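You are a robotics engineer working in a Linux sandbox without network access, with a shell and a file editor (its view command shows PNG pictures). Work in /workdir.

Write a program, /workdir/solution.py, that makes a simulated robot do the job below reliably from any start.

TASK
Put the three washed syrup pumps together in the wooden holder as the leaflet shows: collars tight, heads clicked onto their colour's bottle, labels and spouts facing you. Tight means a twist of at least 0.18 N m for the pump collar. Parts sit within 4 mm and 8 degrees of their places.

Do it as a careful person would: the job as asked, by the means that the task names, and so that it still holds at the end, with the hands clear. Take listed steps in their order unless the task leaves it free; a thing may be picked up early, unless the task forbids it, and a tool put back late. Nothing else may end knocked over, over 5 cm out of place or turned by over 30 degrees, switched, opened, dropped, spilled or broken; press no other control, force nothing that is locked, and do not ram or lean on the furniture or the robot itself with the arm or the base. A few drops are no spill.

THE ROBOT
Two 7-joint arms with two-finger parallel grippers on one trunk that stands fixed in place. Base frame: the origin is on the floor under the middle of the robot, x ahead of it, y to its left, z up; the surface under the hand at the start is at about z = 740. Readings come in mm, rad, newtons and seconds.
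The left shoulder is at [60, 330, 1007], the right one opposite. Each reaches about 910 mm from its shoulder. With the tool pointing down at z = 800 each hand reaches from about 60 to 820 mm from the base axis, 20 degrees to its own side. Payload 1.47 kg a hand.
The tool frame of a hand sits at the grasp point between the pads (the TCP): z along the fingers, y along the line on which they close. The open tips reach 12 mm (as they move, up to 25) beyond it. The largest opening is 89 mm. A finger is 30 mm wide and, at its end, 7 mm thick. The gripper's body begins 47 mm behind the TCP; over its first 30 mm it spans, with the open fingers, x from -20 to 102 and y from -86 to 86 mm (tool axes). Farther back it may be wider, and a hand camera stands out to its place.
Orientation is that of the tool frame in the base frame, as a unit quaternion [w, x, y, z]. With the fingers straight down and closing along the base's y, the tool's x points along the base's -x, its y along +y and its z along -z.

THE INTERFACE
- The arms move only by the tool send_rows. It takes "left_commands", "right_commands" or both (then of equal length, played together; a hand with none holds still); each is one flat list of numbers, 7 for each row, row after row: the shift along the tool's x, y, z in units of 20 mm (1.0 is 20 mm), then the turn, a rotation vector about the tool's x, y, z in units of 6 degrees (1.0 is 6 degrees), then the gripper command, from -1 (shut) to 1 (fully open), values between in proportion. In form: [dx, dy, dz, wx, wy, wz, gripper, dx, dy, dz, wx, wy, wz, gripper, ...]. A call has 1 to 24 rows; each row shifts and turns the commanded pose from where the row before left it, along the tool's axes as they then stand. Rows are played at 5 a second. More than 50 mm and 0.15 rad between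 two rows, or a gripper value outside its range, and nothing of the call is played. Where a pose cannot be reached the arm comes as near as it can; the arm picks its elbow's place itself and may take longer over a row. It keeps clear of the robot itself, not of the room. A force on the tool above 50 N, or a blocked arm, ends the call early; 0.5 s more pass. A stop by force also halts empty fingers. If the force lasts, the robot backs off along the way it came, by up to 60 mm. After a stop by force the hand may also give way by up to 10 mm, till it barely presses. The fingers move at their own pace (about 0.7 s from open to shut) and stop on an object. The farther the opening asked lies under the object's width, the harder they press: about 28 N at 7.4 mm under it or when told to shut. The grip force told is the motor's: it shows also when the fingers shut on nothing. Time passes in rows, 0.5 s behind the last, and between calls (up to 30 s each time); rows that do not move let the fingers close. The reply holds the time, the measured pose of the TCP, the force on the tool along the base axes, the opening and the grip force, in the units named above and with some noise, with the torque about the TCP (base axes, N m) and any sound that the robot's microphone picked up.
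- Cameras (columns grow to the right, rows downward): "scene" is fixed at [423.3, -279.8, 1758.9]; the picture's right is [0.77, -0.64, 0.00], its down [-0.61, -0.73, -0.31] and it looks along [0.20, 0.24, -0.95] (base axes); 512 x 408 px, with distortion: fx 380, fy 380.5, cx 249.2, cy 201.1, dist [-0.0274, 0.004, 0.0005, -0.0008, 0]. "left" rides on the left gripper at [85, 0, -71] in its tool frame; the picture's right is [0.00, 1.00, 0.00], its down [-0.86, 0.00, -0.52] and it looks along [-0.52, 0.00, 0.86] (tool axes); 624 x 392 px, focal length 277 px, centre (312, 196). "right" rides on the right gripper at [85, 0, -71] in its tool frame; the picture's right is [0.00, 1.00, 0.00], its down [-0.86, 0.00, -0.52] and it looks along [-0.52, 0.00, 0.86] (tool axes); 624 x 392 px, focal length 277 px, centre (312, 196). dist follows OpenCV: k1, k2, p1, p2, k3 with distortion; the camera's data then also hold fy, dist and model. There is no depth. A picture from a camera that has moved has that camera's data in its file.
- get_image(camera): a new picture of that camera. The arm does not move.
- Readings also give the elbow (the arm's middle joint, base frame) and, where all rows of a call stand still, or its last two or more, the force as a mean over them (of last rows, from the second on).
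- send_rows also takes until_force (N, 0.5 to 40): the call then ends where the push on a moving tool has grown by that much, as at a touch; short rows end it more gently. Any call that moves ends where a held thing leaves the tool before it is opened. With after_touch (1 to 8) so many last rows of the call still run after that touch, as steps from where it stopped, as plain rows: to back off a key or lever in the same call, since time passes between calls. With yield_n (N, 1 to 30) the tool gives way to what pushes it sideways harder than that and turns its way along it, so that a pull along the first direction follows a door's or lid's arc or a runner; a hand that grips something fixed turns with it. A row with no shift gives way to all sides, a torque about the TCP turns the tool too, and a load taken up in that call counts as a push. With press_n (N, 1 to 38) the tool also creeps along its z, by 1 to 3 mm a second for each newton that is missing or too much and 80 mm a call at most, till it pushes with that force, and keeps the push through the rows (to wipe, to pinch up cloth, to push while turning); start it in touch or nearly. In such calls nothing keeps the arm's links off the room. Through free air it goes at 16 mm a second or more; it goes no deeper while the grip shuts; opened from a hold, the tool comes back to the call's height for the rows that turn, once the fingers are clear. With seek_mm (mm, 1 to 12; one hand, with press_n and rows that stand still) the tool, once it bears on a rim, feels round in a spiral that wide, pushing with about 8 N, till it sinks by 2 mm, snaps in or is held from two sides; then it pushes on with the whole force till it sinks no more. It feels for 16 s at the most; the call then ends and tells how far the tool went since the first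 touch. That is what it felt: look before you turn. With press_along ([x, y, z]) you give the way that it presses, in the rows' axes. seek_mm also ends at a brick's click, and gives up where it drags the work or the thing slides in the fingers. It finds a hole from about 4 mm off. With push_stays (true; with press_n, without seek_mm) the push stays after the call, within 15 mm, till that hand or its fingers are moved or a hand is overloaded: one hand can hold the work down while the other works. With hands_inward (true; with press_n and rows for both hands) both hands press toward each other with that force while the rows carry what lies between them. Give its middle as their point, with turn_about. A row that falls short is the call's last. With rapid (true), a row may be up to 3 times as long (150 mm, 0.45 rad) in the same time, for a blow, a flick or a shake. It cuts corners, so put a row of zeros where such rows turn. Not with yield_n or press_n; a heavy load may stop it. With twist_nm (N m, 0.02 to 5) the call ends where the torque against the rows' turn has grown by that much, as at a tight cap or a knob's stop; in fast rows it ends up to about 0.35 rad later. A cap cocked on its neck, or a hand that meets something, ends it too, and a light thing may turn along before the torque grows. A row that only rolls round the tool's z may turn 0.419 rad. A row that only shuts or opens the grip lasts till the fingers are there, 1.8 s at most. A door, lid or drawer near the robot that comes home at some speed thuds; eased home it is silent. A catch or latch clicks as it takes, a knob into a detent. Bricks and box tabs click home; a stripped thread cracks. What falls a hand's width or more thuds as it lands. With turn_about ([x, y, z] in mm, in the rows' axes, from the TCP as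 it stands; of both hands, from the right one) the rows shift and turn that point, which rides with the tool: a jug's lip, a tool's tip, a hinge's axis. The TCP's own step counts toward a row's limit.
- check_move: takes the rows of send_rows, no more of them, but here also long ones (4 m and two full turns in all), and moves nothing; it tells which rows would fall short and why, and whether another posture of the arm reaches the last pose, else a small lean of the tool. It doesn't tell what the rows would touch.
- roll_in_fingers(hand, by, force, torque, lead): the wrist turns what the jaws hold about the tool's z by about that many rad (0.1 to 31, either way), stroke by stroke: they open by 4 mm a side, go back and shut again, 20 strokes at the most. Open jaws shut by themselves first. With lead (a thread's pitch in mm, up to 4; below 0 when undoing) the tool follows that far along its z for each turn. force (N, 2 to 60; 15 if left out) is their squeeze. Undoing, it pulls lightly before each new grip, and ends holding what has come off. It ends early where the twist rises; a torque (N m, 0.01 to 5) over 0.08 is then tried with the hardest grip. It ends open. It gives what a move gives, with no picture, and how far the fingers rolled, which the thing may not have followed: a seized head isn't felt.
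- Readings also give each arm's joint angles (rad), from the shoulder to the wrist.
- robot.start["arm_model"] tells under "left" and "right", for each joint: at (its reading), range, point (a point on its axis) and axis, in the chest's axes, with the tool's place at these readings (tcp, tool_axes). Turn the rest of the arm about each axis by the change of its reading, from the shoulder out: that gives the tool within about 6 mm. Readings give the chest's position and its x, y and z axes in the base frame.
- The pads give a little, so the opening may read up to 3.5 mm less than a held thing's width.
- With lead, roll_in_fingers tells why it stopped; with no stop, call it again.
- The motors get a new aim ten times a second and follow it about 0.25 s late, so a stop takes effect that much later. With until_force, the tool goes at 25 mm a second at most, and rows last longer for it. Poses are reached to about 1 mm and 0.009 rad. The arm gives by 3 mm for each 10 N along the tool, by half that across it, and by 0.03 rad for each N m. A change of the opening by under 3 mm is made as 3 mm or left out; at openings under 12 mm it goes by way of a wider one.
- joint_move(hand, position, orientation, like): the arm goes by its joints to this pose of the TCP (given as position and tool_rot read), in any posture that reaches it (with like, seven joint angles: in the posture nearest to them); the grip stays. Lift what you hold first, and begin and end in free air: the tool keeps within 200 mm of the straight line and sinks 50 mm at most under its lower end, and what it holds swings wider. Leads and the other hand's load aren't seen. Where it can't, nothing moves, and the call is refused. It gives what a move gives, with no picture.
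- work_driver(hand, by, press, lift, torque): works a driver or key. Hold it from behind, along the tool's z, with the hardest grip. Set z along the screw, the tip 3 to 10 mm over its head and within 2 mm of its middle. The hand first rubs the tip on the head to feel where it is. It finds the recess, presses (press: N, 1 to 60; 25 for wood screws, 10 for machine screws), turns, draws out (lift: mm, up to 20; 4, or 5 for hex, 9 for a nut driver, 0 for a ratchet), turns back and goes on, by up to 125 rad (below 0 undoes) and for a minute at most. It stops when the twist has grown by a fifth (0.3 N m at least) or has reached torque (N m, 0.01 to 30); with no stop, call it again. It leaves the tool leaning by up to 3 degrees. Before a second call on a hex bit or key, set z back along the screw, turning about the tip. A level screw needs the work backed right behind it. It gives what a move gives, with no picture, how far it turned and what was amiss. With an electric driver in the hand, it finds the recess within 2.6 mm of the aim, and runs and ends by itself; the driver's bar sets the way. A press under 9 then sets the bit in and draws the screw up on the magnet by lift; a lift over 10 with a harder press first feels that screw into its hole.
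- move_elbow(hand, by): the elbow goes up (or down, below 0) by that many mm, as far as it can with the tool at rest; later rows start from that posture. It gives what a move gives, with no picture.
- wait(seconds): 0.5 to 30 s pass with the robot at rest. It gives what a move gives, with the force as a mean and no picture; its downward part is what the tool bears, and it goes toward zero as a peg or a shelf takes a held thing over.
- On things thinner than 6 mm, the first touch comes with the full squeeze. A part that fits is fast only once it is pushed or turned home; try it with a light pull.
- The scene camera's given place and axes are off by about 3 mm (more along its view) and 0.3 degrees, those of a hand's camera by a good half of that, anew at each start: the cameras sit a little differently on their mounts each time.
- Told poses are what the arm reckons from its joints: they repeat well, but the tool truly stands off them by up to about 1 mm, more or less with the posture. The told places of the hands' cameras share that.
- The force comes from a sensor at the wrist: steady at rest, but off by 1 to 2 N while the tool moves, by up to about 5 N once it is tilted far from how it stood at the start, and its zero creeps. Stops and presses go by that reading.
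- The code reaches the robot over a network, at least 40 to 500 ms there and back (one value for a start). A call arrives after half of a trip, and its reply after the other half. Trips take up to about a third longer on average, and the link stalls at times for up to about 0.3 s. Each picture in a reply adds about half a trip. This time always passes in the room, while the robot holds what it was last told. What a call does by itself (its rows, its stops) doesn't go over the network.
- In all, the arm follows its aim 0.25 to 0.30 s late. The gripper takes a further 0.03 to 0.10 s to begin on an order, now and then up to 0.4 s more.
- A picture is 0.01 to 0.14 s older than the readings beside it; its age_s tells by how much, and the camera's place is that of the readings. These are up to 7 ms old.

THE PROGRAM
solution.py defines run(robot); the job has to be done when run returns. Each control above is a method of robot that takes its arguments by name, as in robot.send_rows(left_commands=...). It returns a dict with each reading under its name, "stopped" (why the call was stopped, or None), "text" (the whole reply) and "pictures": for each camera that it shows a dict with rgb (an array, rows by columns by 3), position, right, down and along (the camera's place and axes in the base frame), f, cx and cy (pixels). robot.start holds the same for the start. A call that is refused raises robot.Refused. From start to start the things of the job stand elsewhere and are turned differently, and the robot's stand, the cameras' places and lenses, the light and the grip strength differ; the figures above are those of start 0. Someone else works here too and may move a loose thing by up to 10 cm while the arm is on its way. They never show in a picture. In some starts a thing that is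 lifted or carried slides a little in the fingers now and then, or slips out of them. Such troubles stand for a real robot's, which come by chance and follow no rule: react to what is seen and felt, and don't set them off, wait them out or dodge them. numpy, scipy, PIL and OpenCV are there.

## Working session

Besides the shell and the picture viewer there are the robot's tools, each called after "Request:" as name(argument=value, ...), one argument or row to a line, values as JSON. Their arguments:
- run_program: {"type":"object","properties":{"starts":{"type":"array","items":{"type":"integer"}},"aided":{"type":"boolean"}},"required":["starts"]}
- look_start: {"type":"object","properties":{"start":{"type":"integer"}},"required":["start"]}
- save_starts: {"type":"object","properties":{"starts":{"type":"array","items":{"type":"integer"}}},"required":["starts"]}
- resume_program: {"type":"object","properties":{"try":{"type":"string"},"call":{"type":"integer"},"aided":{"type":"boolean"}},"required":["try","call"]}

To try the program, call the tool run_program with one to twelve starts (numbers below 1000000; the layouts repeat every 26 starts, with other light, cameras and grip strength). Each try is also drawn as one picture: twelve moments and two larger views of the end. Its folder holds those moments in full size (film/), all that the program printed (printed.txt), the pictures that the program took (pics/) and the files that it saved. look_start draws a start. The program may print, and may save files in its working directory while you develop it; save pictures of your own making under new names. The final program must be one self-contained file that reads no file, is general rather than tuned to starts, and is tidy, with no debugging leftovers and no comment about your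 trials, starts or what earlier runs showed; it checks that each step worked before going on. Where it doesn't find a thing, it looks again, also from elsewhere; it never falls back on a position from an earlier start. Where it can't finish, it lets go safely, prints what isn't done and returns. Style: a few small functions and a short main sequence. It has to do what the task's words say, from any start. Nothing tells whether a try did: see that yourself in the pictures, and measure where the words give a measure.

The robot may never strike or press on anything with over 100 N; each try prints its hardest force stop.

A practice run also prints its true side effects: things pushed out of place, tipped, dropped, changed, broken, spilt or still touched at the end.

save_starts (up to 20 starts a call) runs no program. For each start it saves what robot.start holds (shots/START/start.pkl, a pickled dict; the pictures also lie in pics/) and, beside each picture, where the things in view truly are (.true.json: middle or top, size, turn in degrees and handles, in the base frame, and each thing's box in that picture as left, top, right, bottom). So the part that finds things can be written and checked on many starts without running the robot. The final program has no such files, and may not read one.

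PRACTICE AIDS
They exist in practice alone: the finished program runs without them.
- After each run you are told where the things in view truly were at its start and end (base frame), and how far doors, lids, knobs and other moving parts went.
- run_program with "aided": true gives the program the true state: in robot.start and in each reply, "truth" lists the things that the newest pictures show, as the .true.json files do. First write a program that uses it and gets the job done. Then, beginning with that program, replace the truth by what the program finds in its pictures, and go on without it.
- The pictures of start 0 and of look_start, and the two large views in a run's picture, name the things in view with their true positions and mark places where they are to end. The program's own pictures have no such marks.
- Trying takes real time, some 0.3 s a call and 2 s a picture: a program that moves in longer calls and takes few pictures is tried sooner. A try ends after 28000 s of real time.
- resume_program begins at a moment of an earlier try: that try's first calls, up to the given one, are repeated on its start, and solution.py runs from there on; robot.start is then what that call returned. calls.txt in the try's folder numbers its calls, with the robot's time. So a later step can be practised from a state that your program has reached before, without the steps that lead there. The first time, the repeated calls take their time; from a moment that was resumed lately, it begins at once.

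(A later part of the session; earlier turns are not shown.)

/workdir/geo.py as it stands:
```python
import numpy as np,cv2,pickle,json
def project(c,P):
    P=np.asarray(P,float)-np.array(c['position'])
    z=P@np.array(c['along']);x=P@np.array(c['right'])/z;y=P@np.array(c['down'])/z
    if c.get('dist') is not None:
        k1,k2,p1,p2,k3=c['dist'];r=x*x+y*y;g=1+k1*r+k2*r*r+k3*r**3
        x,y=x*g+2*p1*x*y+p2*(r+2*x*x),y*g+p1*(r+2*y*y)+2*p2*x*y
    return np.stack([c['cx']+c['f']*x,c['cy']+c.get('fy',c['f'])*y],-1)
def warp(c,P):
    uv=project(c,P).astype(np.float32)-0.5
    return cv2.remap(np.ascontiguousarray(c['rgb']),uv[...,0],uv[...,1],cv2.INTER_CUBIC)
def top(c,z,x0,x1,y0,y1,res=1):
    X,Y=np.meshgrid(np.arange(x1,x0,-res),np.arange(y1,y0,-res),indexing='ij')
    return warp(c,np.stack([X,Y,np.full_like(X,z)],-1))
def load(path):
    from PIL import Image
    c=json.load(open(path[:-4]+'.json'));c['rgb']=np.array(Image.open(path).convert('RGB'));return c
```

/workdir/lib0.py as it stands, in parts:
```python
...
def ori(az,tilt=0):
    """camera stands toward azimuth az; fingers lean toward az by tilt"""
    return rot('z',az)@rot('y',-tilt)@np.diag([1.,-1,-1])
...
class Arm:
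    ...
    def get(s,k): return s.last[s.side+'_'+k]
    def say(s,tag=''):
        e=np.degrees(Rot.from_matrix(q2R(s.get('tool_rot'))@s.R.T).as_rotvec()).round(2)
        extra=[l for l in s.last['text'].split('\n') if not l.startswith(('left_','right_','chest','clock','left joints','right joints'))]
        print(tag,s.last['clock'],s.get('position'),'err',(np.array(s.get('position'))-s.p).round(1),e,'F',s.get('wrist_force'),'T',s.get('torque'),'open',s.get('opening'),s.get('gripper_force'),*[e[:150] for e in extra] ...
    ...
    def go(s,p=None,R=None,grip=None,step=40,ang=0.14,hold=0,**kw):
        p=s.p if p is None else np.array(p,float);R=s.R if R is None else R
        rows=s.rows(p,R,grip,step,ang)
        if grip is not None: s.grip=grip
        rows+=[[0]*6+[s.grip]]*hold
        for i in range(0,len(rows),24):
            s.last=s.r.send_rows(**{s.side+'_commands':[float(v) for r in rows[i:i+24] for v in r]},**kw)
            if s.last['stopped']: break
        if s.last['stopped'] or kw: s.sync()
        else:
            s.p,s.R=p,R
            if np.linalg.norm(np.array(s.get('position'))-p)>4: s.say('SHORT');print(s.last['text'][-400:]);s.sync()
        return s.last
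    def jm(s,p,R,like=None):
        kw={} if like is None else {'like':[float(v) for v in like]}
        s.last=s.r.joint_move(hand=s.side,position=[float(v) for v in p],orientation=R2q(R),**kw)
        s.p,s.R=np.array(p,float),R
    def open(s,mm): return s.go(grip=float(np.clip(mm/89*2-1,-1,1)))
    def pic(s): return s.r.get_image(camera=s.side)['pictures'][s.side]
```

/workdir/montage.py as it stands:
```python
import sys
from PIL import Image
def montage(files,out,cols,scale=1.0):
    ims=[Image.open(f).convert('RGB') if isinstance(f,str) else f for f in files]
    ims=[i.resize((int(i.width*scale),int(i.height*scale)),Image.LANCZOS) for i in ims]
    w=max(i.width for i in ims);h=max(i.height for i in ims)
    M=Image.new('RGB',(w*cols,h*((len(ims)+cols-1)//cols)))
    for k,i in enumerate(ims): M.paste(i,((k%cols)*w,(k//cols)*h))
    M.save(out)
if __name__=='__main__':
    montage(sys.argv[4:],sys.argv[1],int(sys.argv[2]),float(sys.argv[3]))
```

View /workdir/v/a.png

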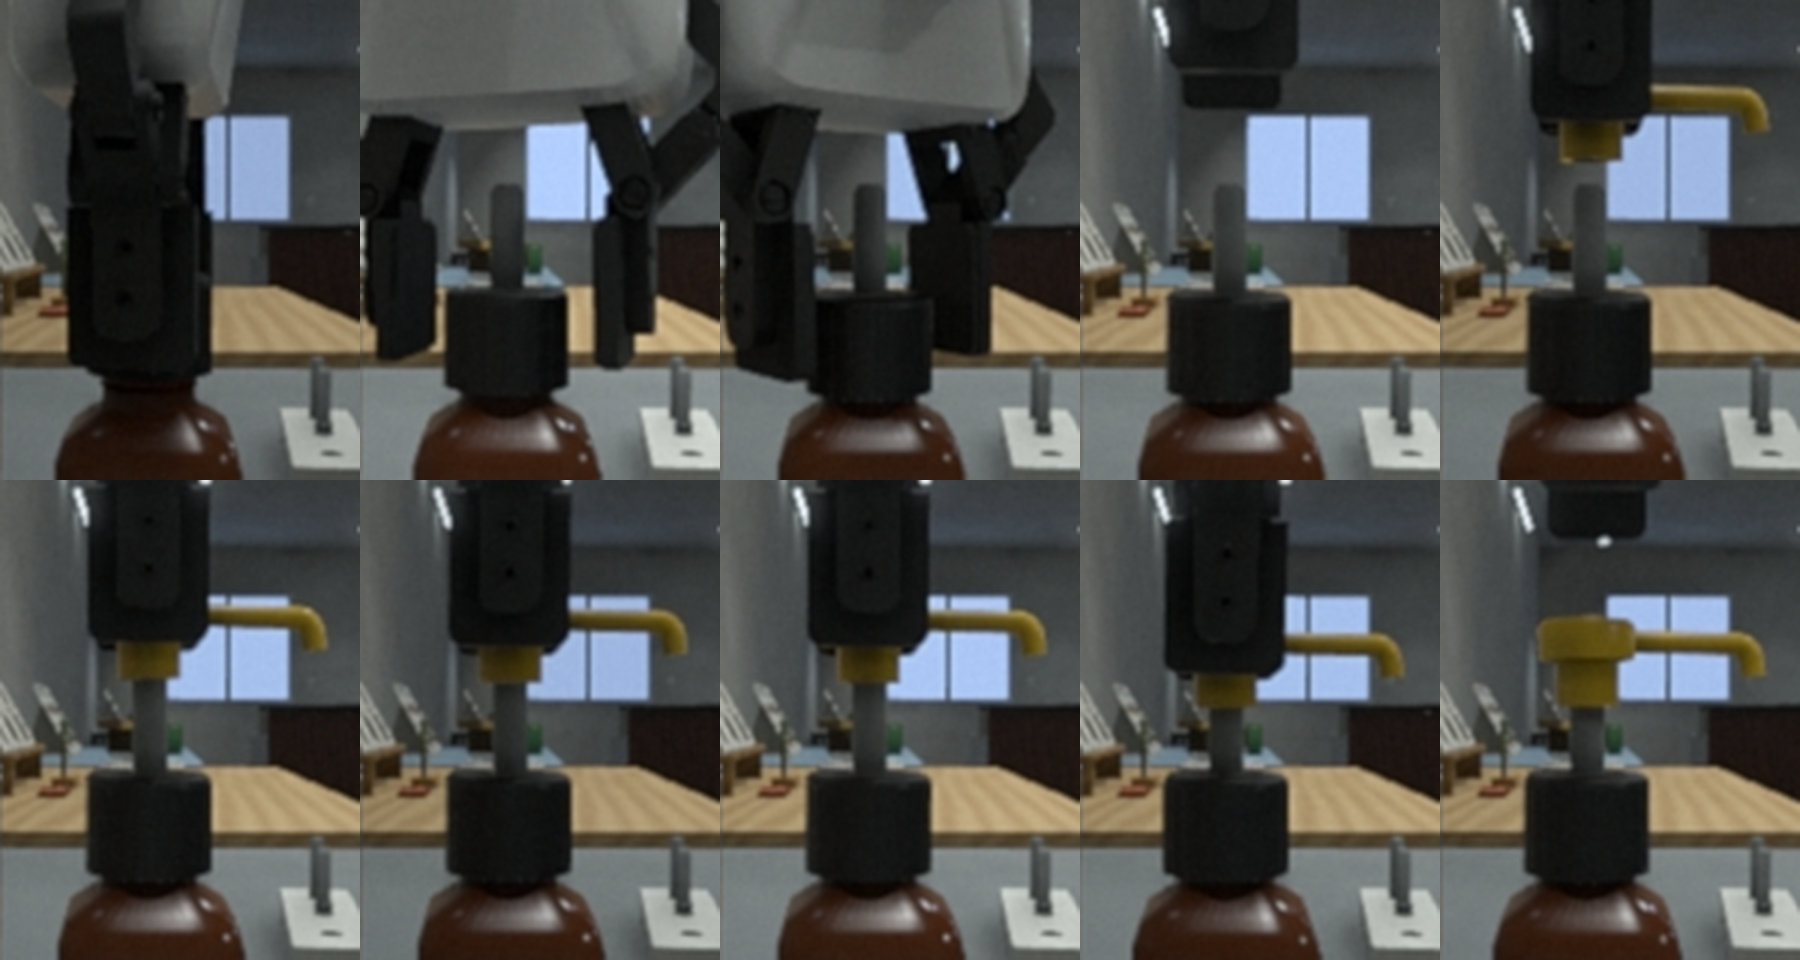

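```bash
cd /workdir; sed -n 2p runs/009_start0/printed.txt | tr '}' '\n' | grep -v -E "'(pump|.* pump)" | cut -c1-300; python3 - <<'E'
from geo import *
def ray(c,u,v):
    d=np.array(c['right'])*(u-c['cx'])/c['f']+np.array(c['down'])*(v-c['cy'])/c['f']+np.array(c['along']);return np.array(c['position']),d/np.linalg.norm(d)
def tri(*obs):
    A=0;b=0
    for c,uv in obs:
        o,d=ray(c,*uv);M=np.eye(3)-np.outer(d,d);A=A+M;b=b+M@o
    return np.linalg.solve(A,b).round(0)
L=lambda k:load(f'runs/004_start0/pics/{k:03d}_right.png')
def uv(x,y): return (624-(x%936)/1.5,392-(y%588)/1.5)
print('shelf top front right',tri((L(12),uv(1862,996)),(L(4),uv(845,548))))
print('shelf top front left',tri((L(14),uv(21,1585)),(L(7),uv(1030,547)),(L(16),uv(1209,1585)),(L(9),uv(309,1130))))
print('shelf bottom front left',tri((L(14),uv(27,1607)),(L(7),uv(1036,561)),(L(16),uv(1211,1607)),(L(9),uv(312,1144))))
print('leaf bottom right',tri((L(12),uv(1776,955)),(L(4),uv(778,498))))
print('leaf bottom left',tri((L(14),uv(107,1542)),(L(7),uv(1096,497)),(L(16),uv(1270,1542)),(L(9),uv(358,1082))))
print('leg foot left',tri((L(14),uv(139,1736)),(L(16),uv(1273,1736))),tri((L(14),uv(161,1736)),(L(16),uv(1297,1736))))
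print('digit 1 top',tri((L(4),uv(58,27)),(L(9),uv(395,613))))
S0=load('shots/0/pics/000_scene.png');S1=load('shots/26/pics/000_scene.png');print(S1['position'])
print(project(S0,[[1005,140,1080],[1005,-340,1080],[990,125,1090]]))
E
python3 montage.py v/a.png 2 2 runs/009_start0/film/11*.png runs/009_start0/film/08*.png; ls runs/009_start0/film
```

```text
, {'name': 'peg board', 'centre': [530.0, 180.0, 756.0], 'size': [170.0, 50.0, 32.0], 'yaw': -90.0, 'tilt': 0, 'foot_top_z': [740.0, 772.0]
]
shelf top front right [ 806. -330.  839.]
shelf top front left [805. 127. 838.]
shelf bottom front left [805. 128. 828.]
leaf bottom right [ 831. -315.  841.]
leaf bottom left [828. 109. 844.]
leg foot left [811. 116. 738.] [810. 103. 740.]
digit 1 top [ 958.   92. 1076.]
[449.5, -167.6, 1791.8]
[[327.35629182   2.09091748]
 [493.31274243 149.61389391]
 [328.00022102   5.88762101]]
00_0s.png
01_21s.png
02_31s.png
03_48s.png
04_64s.png
05_84s.png
06_94s.png
07_113s.png
08_142s.png
09_232s.png
10_257s.png
11_292s.png
```

View /workdir/runs/009_start0/film.png

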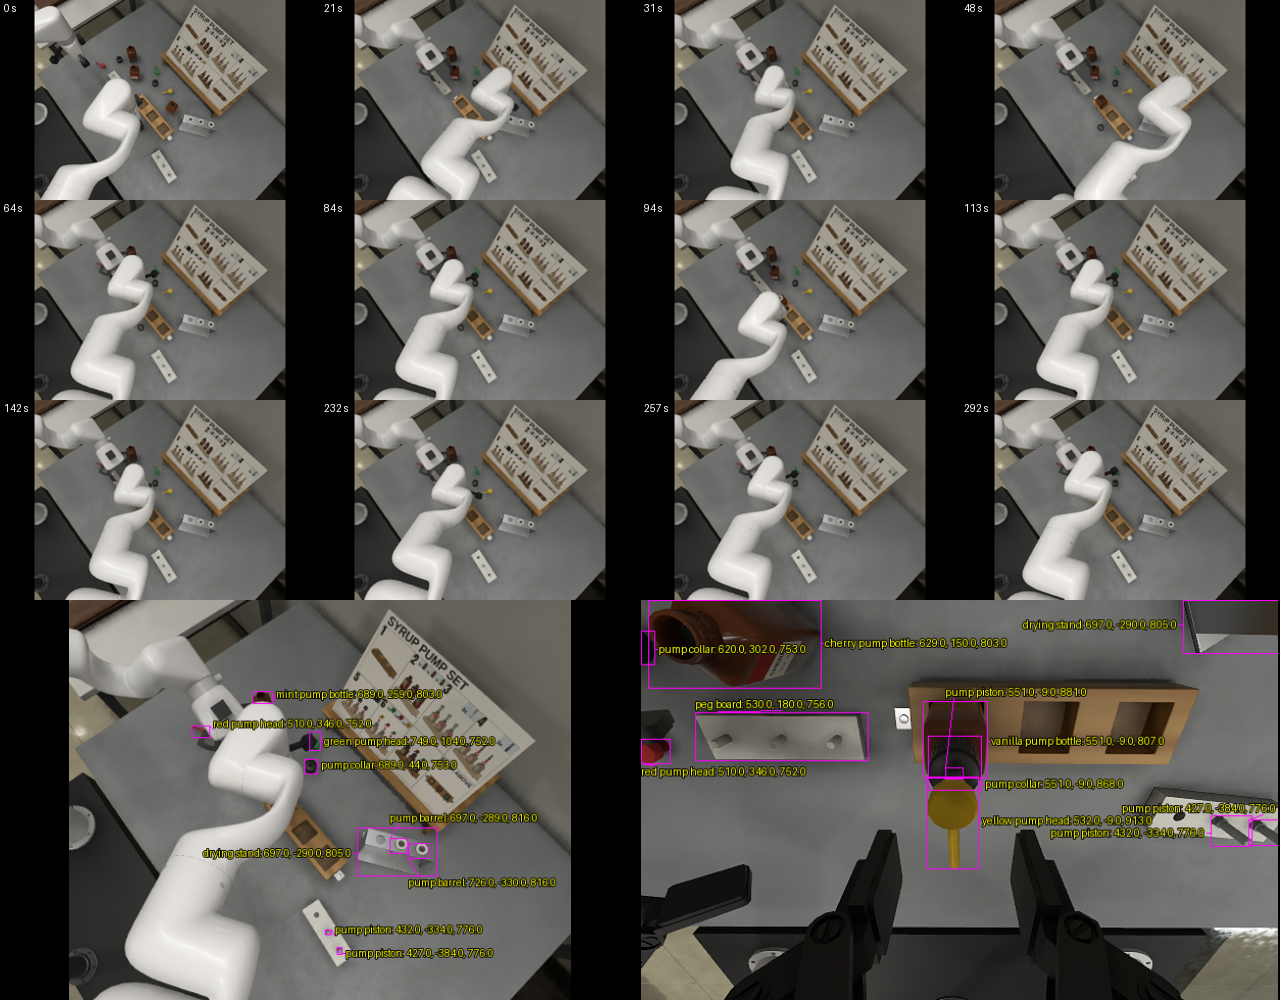

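```bash
cd /workdir; python3 - <<'E'
s=open('lib0.py').read()
s=s.replace("if np.linalg.norm(np.array(s.get('position'))-p)>4:","if np.linalg.norm(np.array(s.get('position'))-p)>4 and np.linalg.norm(s.get('wrist_force'))<3:")
open('lib0.py','w').write(s)
E
cat > solution.py <<'E'
import sys,os
sys.path.insert(0,'/workdir')
from lib0 import *
def run(robot):
    a=Arm(robot,'right')
    a.jm([450,-200,1020],ori(0),[0.3,0,0,1.8,0,1.3,0])
    def see(name,p,tag):
        T=[t for t in robot.get_image(camera='right')['truth'] if name in t['name']]
        if not T: print(tag,name,'not seen');return None
        t=min(T,key=lambda t:np.linalg.norm(np.array(t['centre'])-p))
        print(tag,name,'in tool',(a.R.T@(t['centre']-np.array(a.get('position')))).round(0),t['centre'],t['yaw'],t['tilt'],a.get('opening'),a.last['stopped'] or '')
        return np.array(t['centre'])
    def item(name,p,az,op,z):
        p=np.array(p,float)
        a.go([p[0],p[1],1020],ori(az));a.open(op);a.go([p[0],p[1],z+50]);q=see(name,p,'near')
        if q is None or np.linalg.norm(q-p)>3: print('MOVED');a.go([p[0],p[1],1020]);return
        a.go([p[0],p[1],z],step=15);a.open(0)
        for P,R in (([p[0],p[1],z+20],None),([p[0],p[1],1030],None),([450,0,1030],ori(90)),([p[0],p[1],1030],ori(az))):
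            a.go(P,R)
            if a.last['stopped'] or a.get('opening')<5:
                a.say('LOST');robot.wait(seconds=1);see(name,a.p,'lost');robot.get_image(camera='scene');a.go([450,-200,1030]);return
        see(name,a.p,'carried')
        a.go([p[0],p[1],z+30],step=20);a.go([p[0],p[1],z],until_force=4);a.open(op);a.go([p[0],p[1],1020])
    item('bottle',[654,-138,803],15,75,845)
    item('barrel',[668,-249,816],36,45,896.5)
    item('piston',[438,-284,776],0,35,815)
    item('collar',[464,-106,753],90,56,772)
E
```

```text
(no output)
```

Request:
run_program(
  starts=[26,52,78,104,130,156,182,208],
  aided=true,
)

```text
start 26: the program ran to its end; ended at 113 s after 61 calls; force stops 0; side effects: none; picture: runs/010_start26/film.png
truly, at the start (base frame, mm): vanilla pump bottle middle [654.0, -138.0, 803.0], turned 105.0 degrees; pump barrel middle [668.0, -249.0, 816.0], turned -54.0 degrees; pump piston middle [438.0, -284.0, 776.0], turned -96.0 degrees; cherry pump bottle middle [629.0, 150.0, 803.0], turned -43.0 degrees; pump barrel middle [697.0, -290.0, 816.0], turned -54.0 degrees; pump piston middle [432.0, -334.0, 776.0], turned -96.0 degrees; mint pump bottle middle [689.0, 258.0, 803.0], turned -112.0 degrees; pump barrel middle [727.0, -331.0, 816.0], turned -54.0 degrees; pump piston middle [427.0, -384.0, 776.0], turned -96.0 degrees; pump collar middle [689.0, 43.0, 753.0], turned 91.0 degrees; yellow pump head middle [706.0, -42.0, 752.0], turned -115.0 degrees; pump collar middle [464.0, -106.0, 753.0], turned 165.0 degrees; red pump head middle [510.0, 346.0, 752.0], turned -153.0 degrees; pump collar middle [620.0, 302.0, 753.0], turned -83.0 degrees; green pump head middle [749.0, 104.0, 752.0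], turned 159.0 degrees; peg board middle [530.0, 180.0, 756.0], turned -90.0 degrees
truly, at the end (base frame, mm): vanilla pump bottle middle [654.0, -139.0, 803.0], turned 105.0 degrees; pump barrel middle [668.0, -249.0, 816.0], turned -54.0 degrees; pump piston middle [438.0, -284.0, 776.0], turned -97.0 degrees; cherry pump bottle middle [629.0, 150.0, 803.0], turned -43.0 degrees; pump barrel middle [697.0, -290.0, 816.0], turned -54.0 degrees; pump piston middle [432.0, -334.0, 776.0], turned -96.0 degrees; mint pump bottle middle [689.0, 258.0, 803.0], turned -112.0 degrees; pump barrel middle [726.0, -330.0, 816.0], turned -54.0 degrees; pump piston middle [427.0, -384.0, 776.0], turned -96.0 degrees; pump collar middle [689.0, 43.0, 753.0], turned 91.0 degrees; yellow pump head middle [706.0, -42.0, 752.0], turned -115.0 degrees; pump collar middle [464.0, -106.0, 753.0], turned 165.0 degrees; red pump head middle [510.0, 346.0, 752.0], turned -153.0 degrees; pump collar middle [620.0, 302.0, 753.0], turned -83.0 degrees; green pump head middle [749.0, 104.0, 752.0], turned 159.0 degrees; peg board middle [530.0, 180.0, 756.0], turned -90.0 degrees
near bottle in tool [-0. -0. 92.] [654.0, -138.0, 803.0] 105.0 0 74.7 
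carried bottle in tool [-0.  0. 44.] [654.0, -138.0, 986.0] 106.0 0 50.0 
near barrel in tool [  0.   1. 131.] [668.0, -249.0, 816.0] -54.0 0 45.1 
carried barrel in tool [-0.  1. 81.] [667.0, -249.0, 949.0] -54.0 1 27.4 
near piston in tool [ 0.  1. 89.] [438.0, -284.0, 776.0] -96.0 0 35.1 
carried piston in tool [ 0.  1. 39.] [438.0, -285.0, 991.0] -97.0 0 10.0 
near collar in tool [-0. -0. 70.] [464.0, -106.0, 753.0] 165.0 0 55.5 
carried collar in tool [ 1.  0. 19.] [464.0, -105.0, 1012.0] 165.0 0 34.8

start 52: the program ran to its end; ended at 92 s after 61 calls; force stops 0; side effects: none; picture: runs/010_start52/film.png
truly, at the start (base frame, mm): vanilla pump bottle middle [654.0, -138.0, 803.0], turned 105.0 degrees; pump barrel middle [668.0, -249.0, 816.0], turned -54.0 degrees; pump piston middle [438.0, -284.0, 776.0], turned -96.0 degrees; cherry pump bottle middle [629.0, 150.0, 803.0], turned -42.0 degrees; pump barrel middle [698.0, -290.0, 816.0], turned -54.0 degrees; pump piston middle [432.0, -334.0, 776.0], turned -96.0 degrees; mint pump bottle middle [689.0, 259.0, 803.0], turned -112.0 degrees; pump barrel middle [727.0, -330.0, 816.0], turned -54.0 degrees; pump piston middle [427.0, -384.0, 776.0], turned -96.0 degrees; pump collar middle [689.0, 44.0, 753.0], turned 91.0 degrees; yellow pump head middle [706.0, -42.0, 752.0], turned -115.0 degrees; pump collar middle [464.0, -106.0, 753.0], turned 165.0 degrees; red pump head middle [510.0, 346.0, 752.0], turned -153.0 degrees; pump collar middle [620.0, 302.0, 753.0], turned -83.0 degrees; green pump head middle [749.0, 104.0, 752.0], turned 159.0 degrees; piston holder middle [432.0, -334.0, 752.0], turned -96.0 degrees
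truly, at the end (base frame, mm): vanilla pump bottle middle [655.0, -139.0, 803.0], turned 105.0 degrees; pump barrel middle [668.0, -249.0, 816.0], turned -54.0 degrees; pump piston middle [438.0, -284.0, 776.0], turned -96.0 degrees; cherry pump bottle middle [629.0, 150.0, 803.0], turned -42.0 degrees; pump barrel middle [698.0, -290.0, 816.0], turned -54.0 degrees; pump piston middle [432.0, -334.0, 776.0], turned -96.0 degrees; mint pump bottle middle [689.0, 259.0, 803.0], turned -112.0 degrees; pump barrel middle [727.0, -330.0, 816.0], turned -54.0 degrees; pump piston middle [427.0, -384.0, 776.0], turned -96.0 degrees; pump collar middle [689.0, 44.0, 753.0], turned 91.0 degrees; yellow pump head middle [706.0, -42.0, 752.0], turned -115.0 degrees; pump collar middle [463.0, -105.0, 753.0], turned 165.0 degrees; red pump head middle [510.0, 346.0, 752.0], turned -153.0 degrees; pump collar middle [620.0, 302.0, 753.0], turned -83.0 degrees; green pump head middle [749.0, 104.0, 752.0], turned 159.0 degrees; piston holder middle [432.0, -334.0, 752.0], turned -96.0 degrees
near bottle in tool [ 0. -0. 93.] [654.0, -138.0, 803.0] 105.0 0 74.8 
carried bottle in tool [-0.  1. 54.] [654.0, -139.0, 976.0] 105.0 0 50.0 
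near barrel in tool [ -0.   0. 132.] [668.0, -249.0, 816.0] -54.0 0 45.1 
carried barrel in tool [ 0.  0. 80.] [668.0, -249.0, 949.0] -54.0 1 27.3 
near piston in tool [ 1.  1. 88.] [438.0, -284.0, 776.0] -96.0 0 35.1 
carried piston in tool [ 1.  1. 39.] [439.0, -284.0, 991.0] -96.0 1 10.0 
near collar in tool [-0.  0. 69.] [464.0, -106.0, 753.0] 165.0 0 55.6 
carried collar in tool [ 1. -0. 19.] [463.0, -105.0, 1011.0] 165.0 0 34.8

start 78: the program ran to its end; ended at 94 s after 61 calls; force stops 0; side effects: none; picture: runs/010_start78/film.png
truly, at the start (base frame, mm): vanilla pump bottle middle [654.0, -138.0, 803.0], turned 105.0 degrees; pump barrel middle [668.0, -249.0, 816.0], turned -54.0 degrees; pump piston middle [438.0, -284.0, 776.0], turned -96.0 degrees; cherry pump bottle middle [629.0, 150.0, 803.0], turned -43.0 degrees; pump barrel middle [697.0, -290.0, 816.0], turned -54.0 degrees; pump piston middle [432.0, -334.0, 776.0], turned -96.0 degrees; mint pump bottle middle [689.0, 258.0, 803.0], turned -112.0 degrees; pump barrel middle [727.0, -331.0, 816.0], turned -54.0 degrees; pump piston middle [427.0, -384.0, 776.0], turned -96.0 degrees; pump collar middle [689.0, 43.0, 753.0], turned 91.0 degrees; yellow pump head middle [706.0, -42.0, 752.0], turned -115.0 degrees; pump collar middle [464.0, -106.0, 753.0], turned 165.0 degrees; red pump head middle [510.0, 346.0, 752.0], turned -153.0 degrees; pump collar middle [620.0, 302.0, 753.0], turned -83.0 degrees; green pump head middle [749.0, 104.0, 752.0], turned 159.0 degrees; peg board middle [530.0, 180.0, 756.0], turned -90.0 degrees
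truly, at the end (base frame, mm): vanilla pump bottle middle [654.0, -138.0, 803.0], turned 105.0 degrees; pump barrel middle [668.0, -249.0, 816.0], turned -54.0 degrees; pump piston middle [438.0, -285.0, 776.0], turned -97.0 degrees; cherry pump bottle middle [629.0, 150.0, 803.0], turned -43.0 degrees; pump barrel middle [697.0, -290.0, 816.0], turned -54.0 degrees; pump piston middle [432.0, -334.0, 776.0], turned -96.0 degrees; mint pump bottle middle [689.0, 258.0, 803.0], turned -112.0 degrees; pump barrel middle [727.0, -331.0, 816.0], turned -54.0 degrees; pump piston middle [427.0, -384.0, 776.0], turned -96.0 degrees; pump collar middle [689.0, 43.0, 753.0], turned 91.0 degrees; yellow pump head middle [706.0, -42.0, 752.0], turned -115.0 degrees; pump collar middle [465.0, -106.0, 753.0], turned 165.0 degrees; red pump head middle [510.0, 346.0, 752.0], turned -153.0 degrees; pump collar middle [620.0, 302.0, 753.0], turned -83.0 degrees; green pump head middle [749.0, 104.0, 752.0], turned 159.0 degrees; piston holder middle [432.0, -334.0, 752.0], turned -96.0 degrees
near bottle in tool [-0.  0. 93.] [654.0, -138.0, 803.0] 105.0 0 74.8 
carried bottle in tool [ 0.  1. 43.] [654.0, -139.0, 987.0] 105.0 0 50.0 
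near barrel in tool [  0.   0. 130.] [668.0, -249.0, 816.0] -54.0 0 44.9 
carried barrel in tool [ 1. -0. 80.] [668.0, -249.0, 950.0] -54.0 0 27.2 
near piston in tool [ 0. -0. 89.] [438.0, -284.0, 776.0] -96.0 0 35.2 
carried piston in tool [-0. -0. 39.] [438.0, -284.0, 991.0] -96.0 0 10.0 
near collar in tool [ 0. -0. 68.] [464.0, -106.0, 753.0] 165.0 0 55.6 
carried collar in tool [ 1. -0. 19.] [464.0, -106.0, 1011.0] 165.0 0 34.9

start 104: the program ran to its end; ended at 116 s after 61 calls; force stops 0; side effects: none; picture: runs/010_start104/film.png
truly, at the start (base frame, mm): vanilla pump bottle middle [654.0, -138.0, 803.0], turned 105.0 degrees; pump barrel middle [668.0, -249.0, 816.0], turned -54.0 degrees; pump piston middle [438.0, -284.0, 776.0], turned -96.0 degrees; cherry pump bottle middle [629.0, 150.0, 803.0], turned -43.0 degrees; pump barrel middle [697.0, -290.0, 816.0], turned -54.0 degrees; pump piston middle [432.0, -334.0, 776.0], turned -96.0 degrees; mint pump bottle middle [689.0, 258.0, 803.0], turned -112.0 degrees; pump barrel middle [727.0, -331.0, 816.0], turned -54.0 degrees; pump piston middle [427.0, -384.0, 776.0], turned -96.0 degrees; pump collar middle [689.0, 43.0, 753.0], turned 91.0 degrees; yellow pump head middle [706.0, -42.0, 752.0], turned -115.0 degrees; pump collar middle [464.0, -106.0, 753.0], turned 165.0 degrees; red pump head middle [510.0, 346.0, 752.0], turned -153.0 degrees; pump collar middle [620.0, 302.0, 753.0], turned -83.0 degrees; green pump head middle [749.0, 104.0, 752.0], turned 159.0 degrees; peg board middle [530.0, 180.0, 756.0], turned -90.0 degrees
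truly, at the end (base frame, mm): vanilla pump bottle middle [654.0, -138.0, 803.0], turned 105.0 degrees; pump barrel middle [668.0, -249.0, 816.0], turned -54.0 degrees; pump piston middle [437.0, -284.0, 776.0], turned -97.0 degrees; cherry pump bottle middle [629.0, 150.0, 803.0], turned -43.0 degrees; pump barrel middle [697.0, -290.0, 816.0], turned -54.0 degrees; pump piston middle [432.0, -334.0, 776.0], turned -96.0 degrees; mint pump bottle middle [689.0, 258.0, 803.0], turned -112.0 degrees; pump barrel middle [726.0, -330.0, 816.0], turned -54.0 degrees; pump piston middle [427.0, -384.0, 776.0], turned -96.0 degrees; pump collar middle [689.0, 43.0, 753.0], turned 91.0 degrees; yellow pump head middle [706.0, -42.0, 752.0], turned -115.0 degrees; pump collar middle [464.0, -105.0, 753.0], turned 165.0 degrees; red pump head middle [510.0, 346.0, 752.0], turned -153.0 degrees; pump collar middle [620.0, 302.0, 753.0], turned -83.0 degrees; green pump head middle [749.0, 104.0, 752.0], turned 159.0 degrees; peg board middle [530.0, 180.0, 756.0], turned -90.0 degrees
near bottle in tool [-0. -0. 92.] [654.0, -138.0, 803.0] 105.0 0 74.8 
carried bottle in tool [-0. -0. 42.] [654.0, -138.0, 988.0] 105.0 0 50.0 
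near barrel in tool [  0.   0. 130.] [668.0, -249.0, 816.0] -54.0 0 44.8 
carried barrel in tool [-0.  1. 80.] [668.0, -249.0, 950.0] -54.0 0 27.2 
near piston in tool [-0. -1. 90.] [438.0, -284.0, 776.0] -96.0 0 35.1 
carried piston in tool [-0. -0. 38.] [438.0, -284.0, 991.0] -97.0 0 9.9 
near collar in tool [-0. -0. 68.] [464.0, -106.0, 753.0] 165.0 0 55.6 
carried collar in tool [ 1. -0. 18.] [464.0, -106.0, 1012.0] 165.0 0 34.9

start 130: the program ran to its end; ended at 102 s after 61 calls; force stops 0; side effects: none; picture: runs/010_start130/film.png
truly, at the start (base frame, mm): vanilla pump bottle middle [654.0, -138.0, 803.0], turned 105.0 degrees; pump barrel middle [668.0, -249.0, 816.0], turned -54.0 degrees; pump piston middle [438.0, -284.0, 776.0], turned -96.0 degrees; cherry pump bottle middle [629.0, 150.0, 803.0], turned -43.0 degrees; pump barrel middle [697.0, -290.0, 816.0], turned -54.0 degrees; pump piston middle [432.0, -334.0, 776.0], turned -96.0 degrees; mint pump bottle middle [689.0, 258.0, 803.0], turned -112.0 degrees; pump barrel middle [727.0, -331.0, 816.0], turned -54.0 degrees; pump piston middle [427.0, -384.0, 776.0], turned -96.0 degrees; pump collar middle [689.0, 43.0, 753.0], turned 91.0 degrees; yellow pump head middle [706.0, -42.0, 752.0], turned -115.0 degrees; pump collar middle [464.0, -106.0, 753.0], turned 165.0 degrees; red pump head middle [510.0, 346.0, 752.0], turned -153.0 degrees; pump collar middle [620.0, 302.0, 753.0], turned -83.0 degrees; green pump head middle [749.0, 104.0, 752.0], turned 159.0 degrees; peg board middle [530.0, 180.0, 756.0], turned -90.0 degrees
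truly, at the end (base frame, mm): vanilla pump bottle middle [654.0, -137.0, 803.0], turned 105.0 degrees; pump barrel middle [668.0, -249.0, 816.0], turned -54.0 degrees; pump piston middle [438.0, -285.0, 776.0], turned -96.0 degrees; cherry pump bottle middle [629.0, 150.0, 803.0], turned -43.0 degrees; pump barrel middle [697.0, -290.0, 816.0], turned -54.0 degrees; pump piston middle [432.0, -334.0, 776.0], turned -96.0 degrees; mint pump bottle middle [689.0, 258.0, 803.0], turned -112.0 degrees; pump barrel middle [726.0, -330.0, 816.0], turned -54.0 degrees; pump piston middle [427.0, -384.0, 776.0], turned -96.0 degrees; pump collar middle [689.0, 43.0, 753.0], turned 91.0 degrees; yellow pump head middle [706.0, -42.0, 752.0], turned -115.0 degrees; pump collar middle [464.0, -106.0, 753.0], turned 165.0 degrees; red pump head middle [510.0, 346.0, 752.0], turned -153.0 degrees; pump collar middle [620.0, 302.0, 753.0], turned -83.0 degrees; green pump head middle [749.0, 104.0, 752.0], turned 159.0 degrees; peg board middle [530.0, 180.0, 756.0], turned -90.0 degrees
near bottle in tool [-0. -1. 93.] [654.0, -138.0, 803.0] 105.0 0 74.7 
carried bottle in tool [-1. -1. 43.] [653.0, -138.0, 987.0] 105.0 0 49.9 
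near barrel in tool [ -0.   0. 130.] [668.0, -249.0, 816.0] -54.0 0 45.0 
carried barrel in tool [ 0. -1. 80.] [668.0, -248.0, 951.0] -55.0 1 27.3 
near piston in tool [-0. -0. 89.] [438.0, -284.0, 776.0] -96.0 0 35.3 
carried piston in tool [ 1.  0. 39.] [438.0, -285.0, 991.0] -96.0 0 9.9 
near collar in tool [-0. -0. 69.] [464.0, -106.0, 753.0] 165.0 0 55.5 
carried collar in tool [-1. -0. 19.] [464.0, -107.0, 1012.0] 165.0 0 34.7

start 156: the program ran to its end; ended at 104 s after 61 calls; force stops 0; side effects: none; picture: runs/010_start156/film.png
truly, at the start (base frame, mm): vanilla pump bottle middle [654.0, -138.0, 803.0], turned 105.0 degrees; pump barrel middle [668.0, -249.0, 816.0], turned -54.0 degrees; pump piston middle [438.0, -284.0, 776.0], turned -96.0 degrees; cherry pump bottle middle [629.0, 150.0, 803.0], turned -43.0 degrees; pump barrel middle [697.0, -290.0, 816.0], turned -54.0 degrees; pump piston middle [432.0, -334.0, 776.0], turned -96.0 degrees; mint pump bottle middle [689.0, 258.0, 803.0], turned -112.0 degrees; pump barrel middle [727.0, -331.0, 816.0], turned -54.0 degrees; pump piston middle [427.0, -384.0, 776.0], turned -96.0 degrees; pump collar middle [689.0, 43.0, 753.0], turned 91.0 degrees; yellow pump head middle [706.0, -42.0, 752.0], turned -115.0 degrees; pump collar middle [464.0, -106.0, 753.0], turned 165.0 degrees; red pump head middle [510.0, 346.0, 752.0], turned -153.0 degrees; pump collar middle [620.0, 302.0, 753.0], turned -83.0 degrees; green pump head middle [749.0, 104.0, 752.0], turned 159.0 degrees; peg board middle [530.0, 180.0, 756.0], turned -90.0 degrees
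truly, at the end (base frame, mm): vanilla pump bottle middle [655.0, -138.0, 803.0], turned 105.0 degrees; pump barrel middle [668.0, -249.0, 816.0], turned -54.0 degrees; pump piston middle [438.0, -284.0, 776.0], turned -97.0 degrees; cherry pump bottle middle [629.0, 150.0, 803.0], turned -43.0 degrees; pump barrel middle [697.0, -290.0, 816.0], turned -54.0 degrees; pump piston middle [432.0, -334.0, 776.0], turned -96.0 degrees; mint pump bottle middle [689.0, 258.0, 803.0], turned -112.0 degrees; pump barrel middle [727.0, -331.0, 816.0], turned -54.0 degrees; pump piston middle [427.0, -384.0, 776.0], turned -96.0 degrees; pump collar middle [689.0, 43.0, 753.0], turned 91.0 degrees; yellow pump head middle [706.0, -42.0, 752.0], turned -115.0 degrees; pump collar middle [465.0, -106.0, 753.0], turned 165.0 degrees; red pump head middle [510.0, 346.0, 752.0], turned -153.0 degrees; pump collar middle [620.0, 302.0, 753.0], turned -83.0 degrees; green pump head middle [749.0, 104.0, 752.0], turned 159.0 degrees; piston holder middle [432.0, -334.0, 752.0], turned -96.0 degrees
near bottle in tool [-0. -0. 93.] [654.0, -138.0, 803.0] 105.0 0 74.9 
carried bottle in tool [ 1.  0. 42.] [655.0, -138.0, 988.0] 105.0 0 50.2 
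near barrel in tool [  1.  -0. 131.] [668.0, -249.0, 816.0] -54.0 0 45.2 
carried barrel in tool [ 1.  0. 79.] [668.0, -250.0, 949.0] -54.0 1 27.4 
near piston in tool [ 1.  0. 88.] [438.0, -284.0, 776.0] -96.0 0 35.3 
carried piston in tool [ 1.  2. 39.] [439.0, -284.0, 991.0] -96.0 0 9.9 
near collar in tool [-0. -1. 68.] [464.0, -106.0, 753.0] 165.0 0 55.5 
carried collar in tool [ 1.  1. 17.] [466.0, -105.0, 1012.0] 165.0 0 35.0

start 182: the program ran to its end; ended at 103 s after 61 calls; force stops 0; side effects: none; picture: runs/010_start182/film.png
truly, at the start (base frame, mm): vanilla pump bottle middle [654.0, -138.0, 803.0], turned 105.0 degrees; pump barrel middle [668.0, -249.0, 816.0], turned -54.0 degrees; pump piston middle [438.0, -284.0, 776.0], turned -96.0 degrees; cherry pump bottle middle [629.0, 150.0, 803.0], turned -42.0 degrees; pump barrel middle [698.0, -290.0, 816.0], turned -54.0 degrees; pump piston middle [432.0, -334.0, 776.0], turned -96.0 degrees; mint pump bottle middle [689.0, 259.0, 803.0], turned -112.0 degrees; pump barrel middle [727.0, -330.0, 816.0], turned -54.0 degrees; pump piston middle [427.0, -384.0, 776.0], turned -96.0 degrees; pump collar middle [689.0, 44.0, 753.0], turned 91.0 degrees; yellow pump head middle [706.0, -42.0, 752.0], turned -115.0 degrees; pump collar middle [464.0, -106.0, 753.0], turned 165.0 degrees; red pump head middle [510.0, 346.0, 752.0], turned -153.0 degrees; pump collar middle [620.0, 302.0, 753.0], turned -83.0 degrees; green pump head middle [749.0, 104.0, 752.0], turned 159.0 degrees; peg board middle [530.0, 180.0, 756.0], turned -90.0 degrees
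truly, at the end (base frame, mm): vanilla pump bottle middle [654.0, -138.0, 803.0], turned 105.0 degrees; pump barrel middle [668.0, -250.0, 816.0], turned -69.0 degrees; pump piston middle [438.0, -284.0, 776.0], turned -97.0 degrees; cherry pump bottle middle [629.0, 150.0, 803.0], turned -42.0 degrees; pump barrel middle [698.0, -290.0, 816.0], turned -54.0 degrees; pump piston middle [432.0, -334.0, 776.0], turned -96.0 degrees; mint pump bottle middle [689.0, 259.0, 803.0], turned -112.0 degrees; pump barrel middle [727.0, -330.0, 816.0], turned -54.0 degrees; pump piston middle [427.0, -384.0, 776.0], turned -96.0 degrees; pump collar middle [689.0, 44.0, 753.0], turned 91.0 degrees; yellow pump head middle [706.0, -42.0, 752.0], turned -115.0 degrees; pump collar middle [464.0, -105.0, 753.0], turned 165.0 degrees; red pump head middle [510.0, 346.0, 752.0], turned -153.0 degrees; pump collar middle [620.0, 302.0, 753.0], turned -83.0 degrees; green pump head middle [749.0, 104.0, 752.0], turned 159.0 degrees; piston holder middle [432.0, -334.0, 752.0], turned -96.0 degrees
near bottle in tool [-0. -1. 92.] [654.0, -138.0, 803.0] 105.0 0 74.8 
carried bottle in tool [-0.  0. 43.] [654.0, -138.0, 987.0] 105.0 0 50.1 
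near barrel in tool [  0.  -0. 129.] [668.0, -249.0, 816.0] -54.0 0 45.2 
carried barrel in tool [ 0.  0. 80.] [668.0, -250.0, 949.0] -62.0 0 26.8 
near piston in tool [-0.  1. 88.] [438.0, -284.0, 776.0] -96.0 0 34.5 
carried piston in tool [-0.  0. 38.] [438.0, -284.0, 992.0] -97.0 0 10.0 
near collar in tool [-1. -0. 69.] [464.0, -106.0, 753.0] 165.0 0 55.6 
carried collar in tool [ 1.  0. 19.] [464.0, -104.0, 1011.0] 165.0 0 34.8

start 208: the program ran to its end; ended at 106 s after 61 calls; force stops 0; side effects: none; picture: runs/010_start208/film.png
truly, at the start (base frame, mm): vanilla pump bottle middle [654.0, -138.0, 803.0], turned 105.0 degrees; pump barrel middle [668.0, -249.0, 816.0], turned -54.0 degrees; pump piston middle [438.0, -284.0, 776.0], turned -96.0 degrees; cherry pump bottle middle [629.0, 150.0, 803.0], turned -42.0 degrees; pump barrel middle [698.0, -290.0, 816.0], turned -54.0 degrees; pump piston middle [432.0, -334.0, 776.0], turned -96.0 degrees; mint pump bottle middle [689.0, 259.0, 803.0], turned -112.0 degrees; pump barrel middle [727.0, -330.0, 816.0], turned -54.0 degrees; pump piston middle [427.0, -384.0, 776.0], turned -96.0 degrees; pump collar middle [689.0, 44.0, 753.0], turned 91.0 degrees; yellow pump head middle [706.0, -42.0, 752.0], turned -115.0 degrees; pump collar middle [464.0, -106.0, 753.0], turned 165.0 degrees; red pump head middle [510.0, 346.0, 752.0], turned -153.0 degrees; pump collar middle [620.0, 302.0, 753.0], turned -83.0 degrees; green pump head middle [749.0, 104.0, 752.0], turned 159.0 degrees; peg board middle [530.0, 180.0, 756.0], turned -90.0 degrees
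truly, at the end (base frame, mm): vanilla pump bottle middle [657.0, -137.0, 803.0], turned 105.0 degrees; pump barrel middle [668.0, -249.0, 816.0], turned -54.0 degrees; pump piston middle [438.0, -284.0, 776.0], turned -97.0 degrees; cherry pump bottle middle [629.0, 150.0, 803.0], turned -42.0 degrees; pump barrel middle [698.0, -290.0, 816.0], turned -54.0 degrees; pump piston middle [432.0, -334.0, 776.0], turned -96.0 degrees; mint pump bottle middle [689.0, 259.0, 803.0], turned -112.0 degrees; pump barrel middle [727.0, -330.0, 816.0], turned -54.0 degrees; pump piston middle [427.0, -384.0, 776.0], turned -96.0 degrees; pump collar middle [689.0, 44.0, 753.0], turned 91.0 degrees; yellow pump head middle [706.0, -42.0, 752.0], turned -115.0 degrees; pump collar middle [465.0, -106.0, 753.0], turned 165.0 degrees; red pump head middle [510.0, 346.0, 752.0], turned -153.0 degrees; pump collar middle [620.0, 302.0, 753.0], turned -83.0 degrees; green pump head middle [749.0, 104.0, 752.0], turned 159.0 degrees; peg board middle [530.0, 180.0, 756.0], turned -90.0 degrees
near bottle in tool [ 0. -0. 93.] [654.0, -138.0, 803.0] 105.0 0 74.8 
carried bottle in tool [-0. -0. 42.] [654.0, -138.0, 988.0] 105.0 0 50.0 
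SHORT 27.9 [656.1, -136.8, 871.3] err [0.3 0.4 4.4] [ 0.13 -0.1   0.  ] F [-0.2, 0.1, -0.1] T [-0.02, -0.04, 0.0] open 74.8 0.1
 0.1, -0.1]
right_mean force: [-0.11, 0.06, -0.01]
right_torque: [-0.02, -0.04, 0.0]
right_opening: 74.8
right_gripper_force: 0.1
right_joint angles: [0.265, 0.613, 0.063, 1.468, -0.04, 1.051, 0.077]
right_elbow: [263.1, -271.2, 1217.2]
right joints allow a turn about the tool's z of: [3.316, -3.491]
chest position: [0.0, 0.1, 1006.9]
chest axes: [[1.0, 0.0, 0.0], [0.0, 1.0, 0.0], [0.0, 0.0, 1.0]]
SHORT 30.3 [653.5, -138.4, 1008.6] err [ -0.5  -0.4 -11.4] [-0.17  0.44  0.  ] F [-0.1, -0.2, -0.1] T [0.02, -0.01, 0.0] open 74.8 0.0
0.13, 0.001]
right_wrist_force: [-0.1, -0.2, -0.1]
right_torque: [0.02, -0.01, 0.0]
right_opening: 74.8
right_gripper_force: 0.0
right_joint angles: [0.267, 0.546, 0.068, 1.178, -0.033, 1.417, 0.072]
right_elbow: [249.1, -275.0, 1230.0]
right joints allow a turn about the tool's z of: [3.142, -3.316]
chest position: [0.0, 0.1, 1006.9]
chest axes: [[1.0, 0.0, 0.0], [0.0, 1.0, 0.0], [0.0, 0.0, 1.0]]
near barrel in tool [  0.   0. 132.] [668.0, -249.0, 816.0] -54.0 0 44.8 
carried barrel in tool [-0.  0. 81.] [668.0, -249.0, 950.0] -54.0 0 27.2 
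near piston in tool [-0.  0. 88.] [438.0, -284.0, 776.0] -96.0 0 35.2 
carried piston in tool [-0. -0. 38.] [437.0, -283.0, 991.0] -96.0 0 10.0 
near collar in tool [ 0. -2. 68.] [464.0, -106.0, 753.0] 165.0 0 55.6 
carried collar in tool [ 2.  1. 18.] [466.0, -105.0, 1011.0] 165.0 0 34.8
```

```bash
cd /workdir; head -18 runs/010_start208/calls.txt | tr '\n' ';'; cat > solution.py <<'E'
import sys,os
sys.path.insert(0,'/workdir')
from lib0 import *
def run(robot):
    a=Arm(robot,'right');a.grip=-1;a.p=np.array([654,-138,1030.]);a.R=ori(15)
    def see():
        t=[t for t in robot.get_image(camera='right')['truth'] if 'vanilla' in t['name']][0]
        print('   ',t['centre'],t['tilt'])
    a.go([654,-138,875],step=20);a.say();see()
    a.go([654,-138,845],until_force=4);a.say();see()
    a.go(hold=3);a.say();see()
    a.open(75);a.say();see()
    a.go(hold=3);a.say()
    a.go([654,-138,1020]);a.say()
    a.go(hold=3);a.say()
E
```

```text
1 3.3 s joint_move;2 5.5 s send_rows;3 6.7 s send_rows;4 8.4 s send_rows;5 8.6 s get_image;6 10.3 s send_rows;7 12.3 s send_rows;8 13.5 s send_rows;9 15.4 s send_rows;10 18.2 s send_rows;11 21.0 s send_rows;12 21.3 s get_image;13 23.8 s send_rows;14 25.6 s send_rows;15 27.9 s send_rows;16 30.3 s send_rows;17 32.5 s send_rows;18 33.7 s send_rows;
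```

Request:
resume_program(
  try="010_start208",
  call=12,
  aided=true,
)

```text
start 208: the program ran to its end; ended at 36 s after 11 calls; force stops 0; side effects: none; picture: runs/011_start208/film.png
truly, at the start (base frame, mm): vanilla pump bottle middle [654.0, -138.0, 803.0], turned 105.0 degrees; pump barrel middle [668.0, -249.0, 816.0], turned -54.0 degrees; pump piston middle [438.0, -284.0, 776.0], turned -96.0 degrees; cherry pump bottle middle [629.0, 150.0, 803.0], turned -42.0 degrees; pump barrel middle [698.0, -290.0, 816.0], turned -54.0 degrees; pump piston middle [432.0, -334.0, 776.0], turned -96.0 degrees; mint pump bottle middle [689.0, 259.0, 803.0], turned -112.0 degrees; pump barrel middle [727.0, -330.0, 816.0], turned -54.0 degrees; pump piston middle [427.0, -384.0, 776.0], turned -96.0 degrees; pump collar middle [689.0, 44.0, 753.0], turned 91.0 degrees; yellow pump head middle [706.0, -42.0, 752.0], turned -115.0 degrees; pump collar middle [464.0, -106.0, 753.0], turned 165.0 degrees; red pump head middle [510.0, 346.0, 752.0], turned -153.0 degrees; pump collar middle [620.0, 302.0, 753.0], turned -83.0 degrees; green pump head middle [749.0, 104.0, 752.0], turned 159.0 degrees; peg board middle [530.0, 180.0, 756.0], turned -90.0 degrees
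truly, at the end (base frame, mm): vanilla pump bottle middle [660.0, -136.0, 803.0], turned 105.0 degrees; pump barrel middle [668.0, -249.0, 816.0], turned -54.0 degrees; pump piston middle [438.0, -284.0, 776.0], turned -96.0 degrees; cherry pump bottle middle [629.0, 150.0, 803.0], turned -42.0 degrees; pump barrel middle [698.0, -290.0, 816.0], turned -54.0 degrees; pump piston middle [432.0, -334.0, 776.0], turned -96.0 degrees; mint pump bottle middle [689.0, 259.0, 803.0], turned -112.0 degrees; pump barrel middle [727.0, -330.0, 816.0], turned -54.0 degrees; pump collar middle [689.0, 44.0, 753.0], turned 91.0 degrees; yellow pump head middle [706.0, -42.0, 752.0], turned -115.0 degrees; pump collar middle [464.0, -106.0, 753.0], turned 165.0 degrees; red pump head middle [510.0, 346.0, 752.0], turned -153.0 degrees; pump collar middle [620.0, 302.0, 753.0], turned -83.0 degrees; green pump head middle [749.0, 104.0, 752.0], turned 159.0 degrees; leaflet middle [919.0, -100.0, 973.0], turned -90.0 degrees; drying stand middle [698.0, -290.0, 805.0], turned -54.0 degrees
 23.8 [654.4, -137.8, 875.5] err [0.4 0.2 0.5] [ 0.14 -0.21 -0.18] F [0.0, 0.3, 0.1] T [-0.06, -0.02, 0.0] open 50.0 27.7
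    [654.0, -138.0, 833.0] 0
 26.0 [655.8, -137.3, 868.2] err [0. 0. 0.] [0. 0. 0.] F [-0.4, -0.8, 10.2] T [-0.03, 0.2, 0.0] open 34.8 21.1 stopped in row 1 (right hand): the force on the tool changed by as much as was asked; the commanded pose now lies on the row's line, as far along as t
    [660.0, -136.0, 803.0] 0
 28.0 [656.2, -137.2, 870.9] err [0.4 0.1 2.7] [ 0.13 -0.1   0.  ] F [-0.4, 0.4, 10.6] T [-0.02, 0.02, 0.0] open 28.4 23.6
    [660.0, -136.0, 803.0] 0
 30.2 [656.1, -137.3, 870.6] err [0.3 0.  2.4] [0. 0. 0.] F [0.0, -0.2, 0.1] T [0.02, 0.0, 0.01] open 74.8 0.1
    [660.0, -136.0, 803.0] 0
 32.2 [656.2, -137.3, 870.7] err [0.4 0.  2.5] [0. 0. 0.] F [-0.2, -0.2, 0.0] T [0.01, -0.02, 0.0] open 74.8 0.1
SHORT 33.8 [653.1, -137.6, 1011.7] err [-0.9  0.4 -8.3] [-0.08  0.57  0.11] F [0.1, -0.1, -1.1] T [0.0, 0.02, 0.0] open 74.8 0.1
1, -0.001]
right_wrist_force: [0.1, -0.1, -1.1]
right_torque: [0.0, 0.02, 0.0]
right_opening: 74.8
right_gripper_force: 0.1
right_joint angles: [0.267, 0.552, 0.07, 1.159, -0.033, 1.435, 0.07]
right_elbow: [249.9, -273.8, 1228.9]
right joints allow a turn about the tool's z of: [3.142, -3.316]
chest position: [0.2, 0.1, 1006.9]
chest axes: [[1.0, 0.0, -0.0002], [0.0, 1.0, 0.0], [0.0002, 0.0, 1.0]]
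 33.8 [653.1, -137.6, 1011.7] err [0. 0. 0.] [0. 0. 0.] F [0.1, -0.1, -1.1] T [0.0, 0.02, 0.0] open 74.8 0.1
 35.4 [653.6, -138.3, 1013.6] err [ 0.5 -0.7  1.9] [ 0.02 -0.11 -0.  ] F [-0.1, -0.1, 0.0] T [0.01, -0.01, 0.0] open 74.8 0.0
```

```bash
cd /workdir; cat > solution.py <<'E'
import sys,os
sys.path.insert(0,'/workdir')
from lib0 import *
def run(robot):
    a=Arm(robot,'right');l=Arm(robot,'left')
    a.jm([400,-330,950],ori(0),[0,0,0,1.8,0,1.3,0])
    R=ori(90,-59);l.jm(np.array([400,70,1080])-R@[85,0,-71],R,[0.3,0,0,1.8,0,1.3,1.5])
    a.open(50);l.pic();a.go(R=ori(90));l.pic();a.open(89);l.pic();a.open(20);l.pic()
    for o in (0,10,28,36,50,70,89):
        a.open(o);a.go(hold=1);a.say();a.pic()
    a.go(R=ori(0))
    for p,R in (([790,-330,850],ori(0)),([1000,-330,900],ori(0,55))):
        rows=a.rows(np.array(p,float),R,step=200,ang=1)
        r=robot.check_move(right_commands=[float(v) for r in rows for v in r]);print({k:v for k,v in r.items()})
    a.go([700,-450,950],ori(-10,50));a.go([800,-500,950],ori(-12,55));a.go([980,-530,950],ori(-12,55),step=15);print(a.last['text'][-900:])
    l.go([450,250,1000],ori(0))
    robot.get_image(camera='scene')
E
```

```text
(no output)
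```

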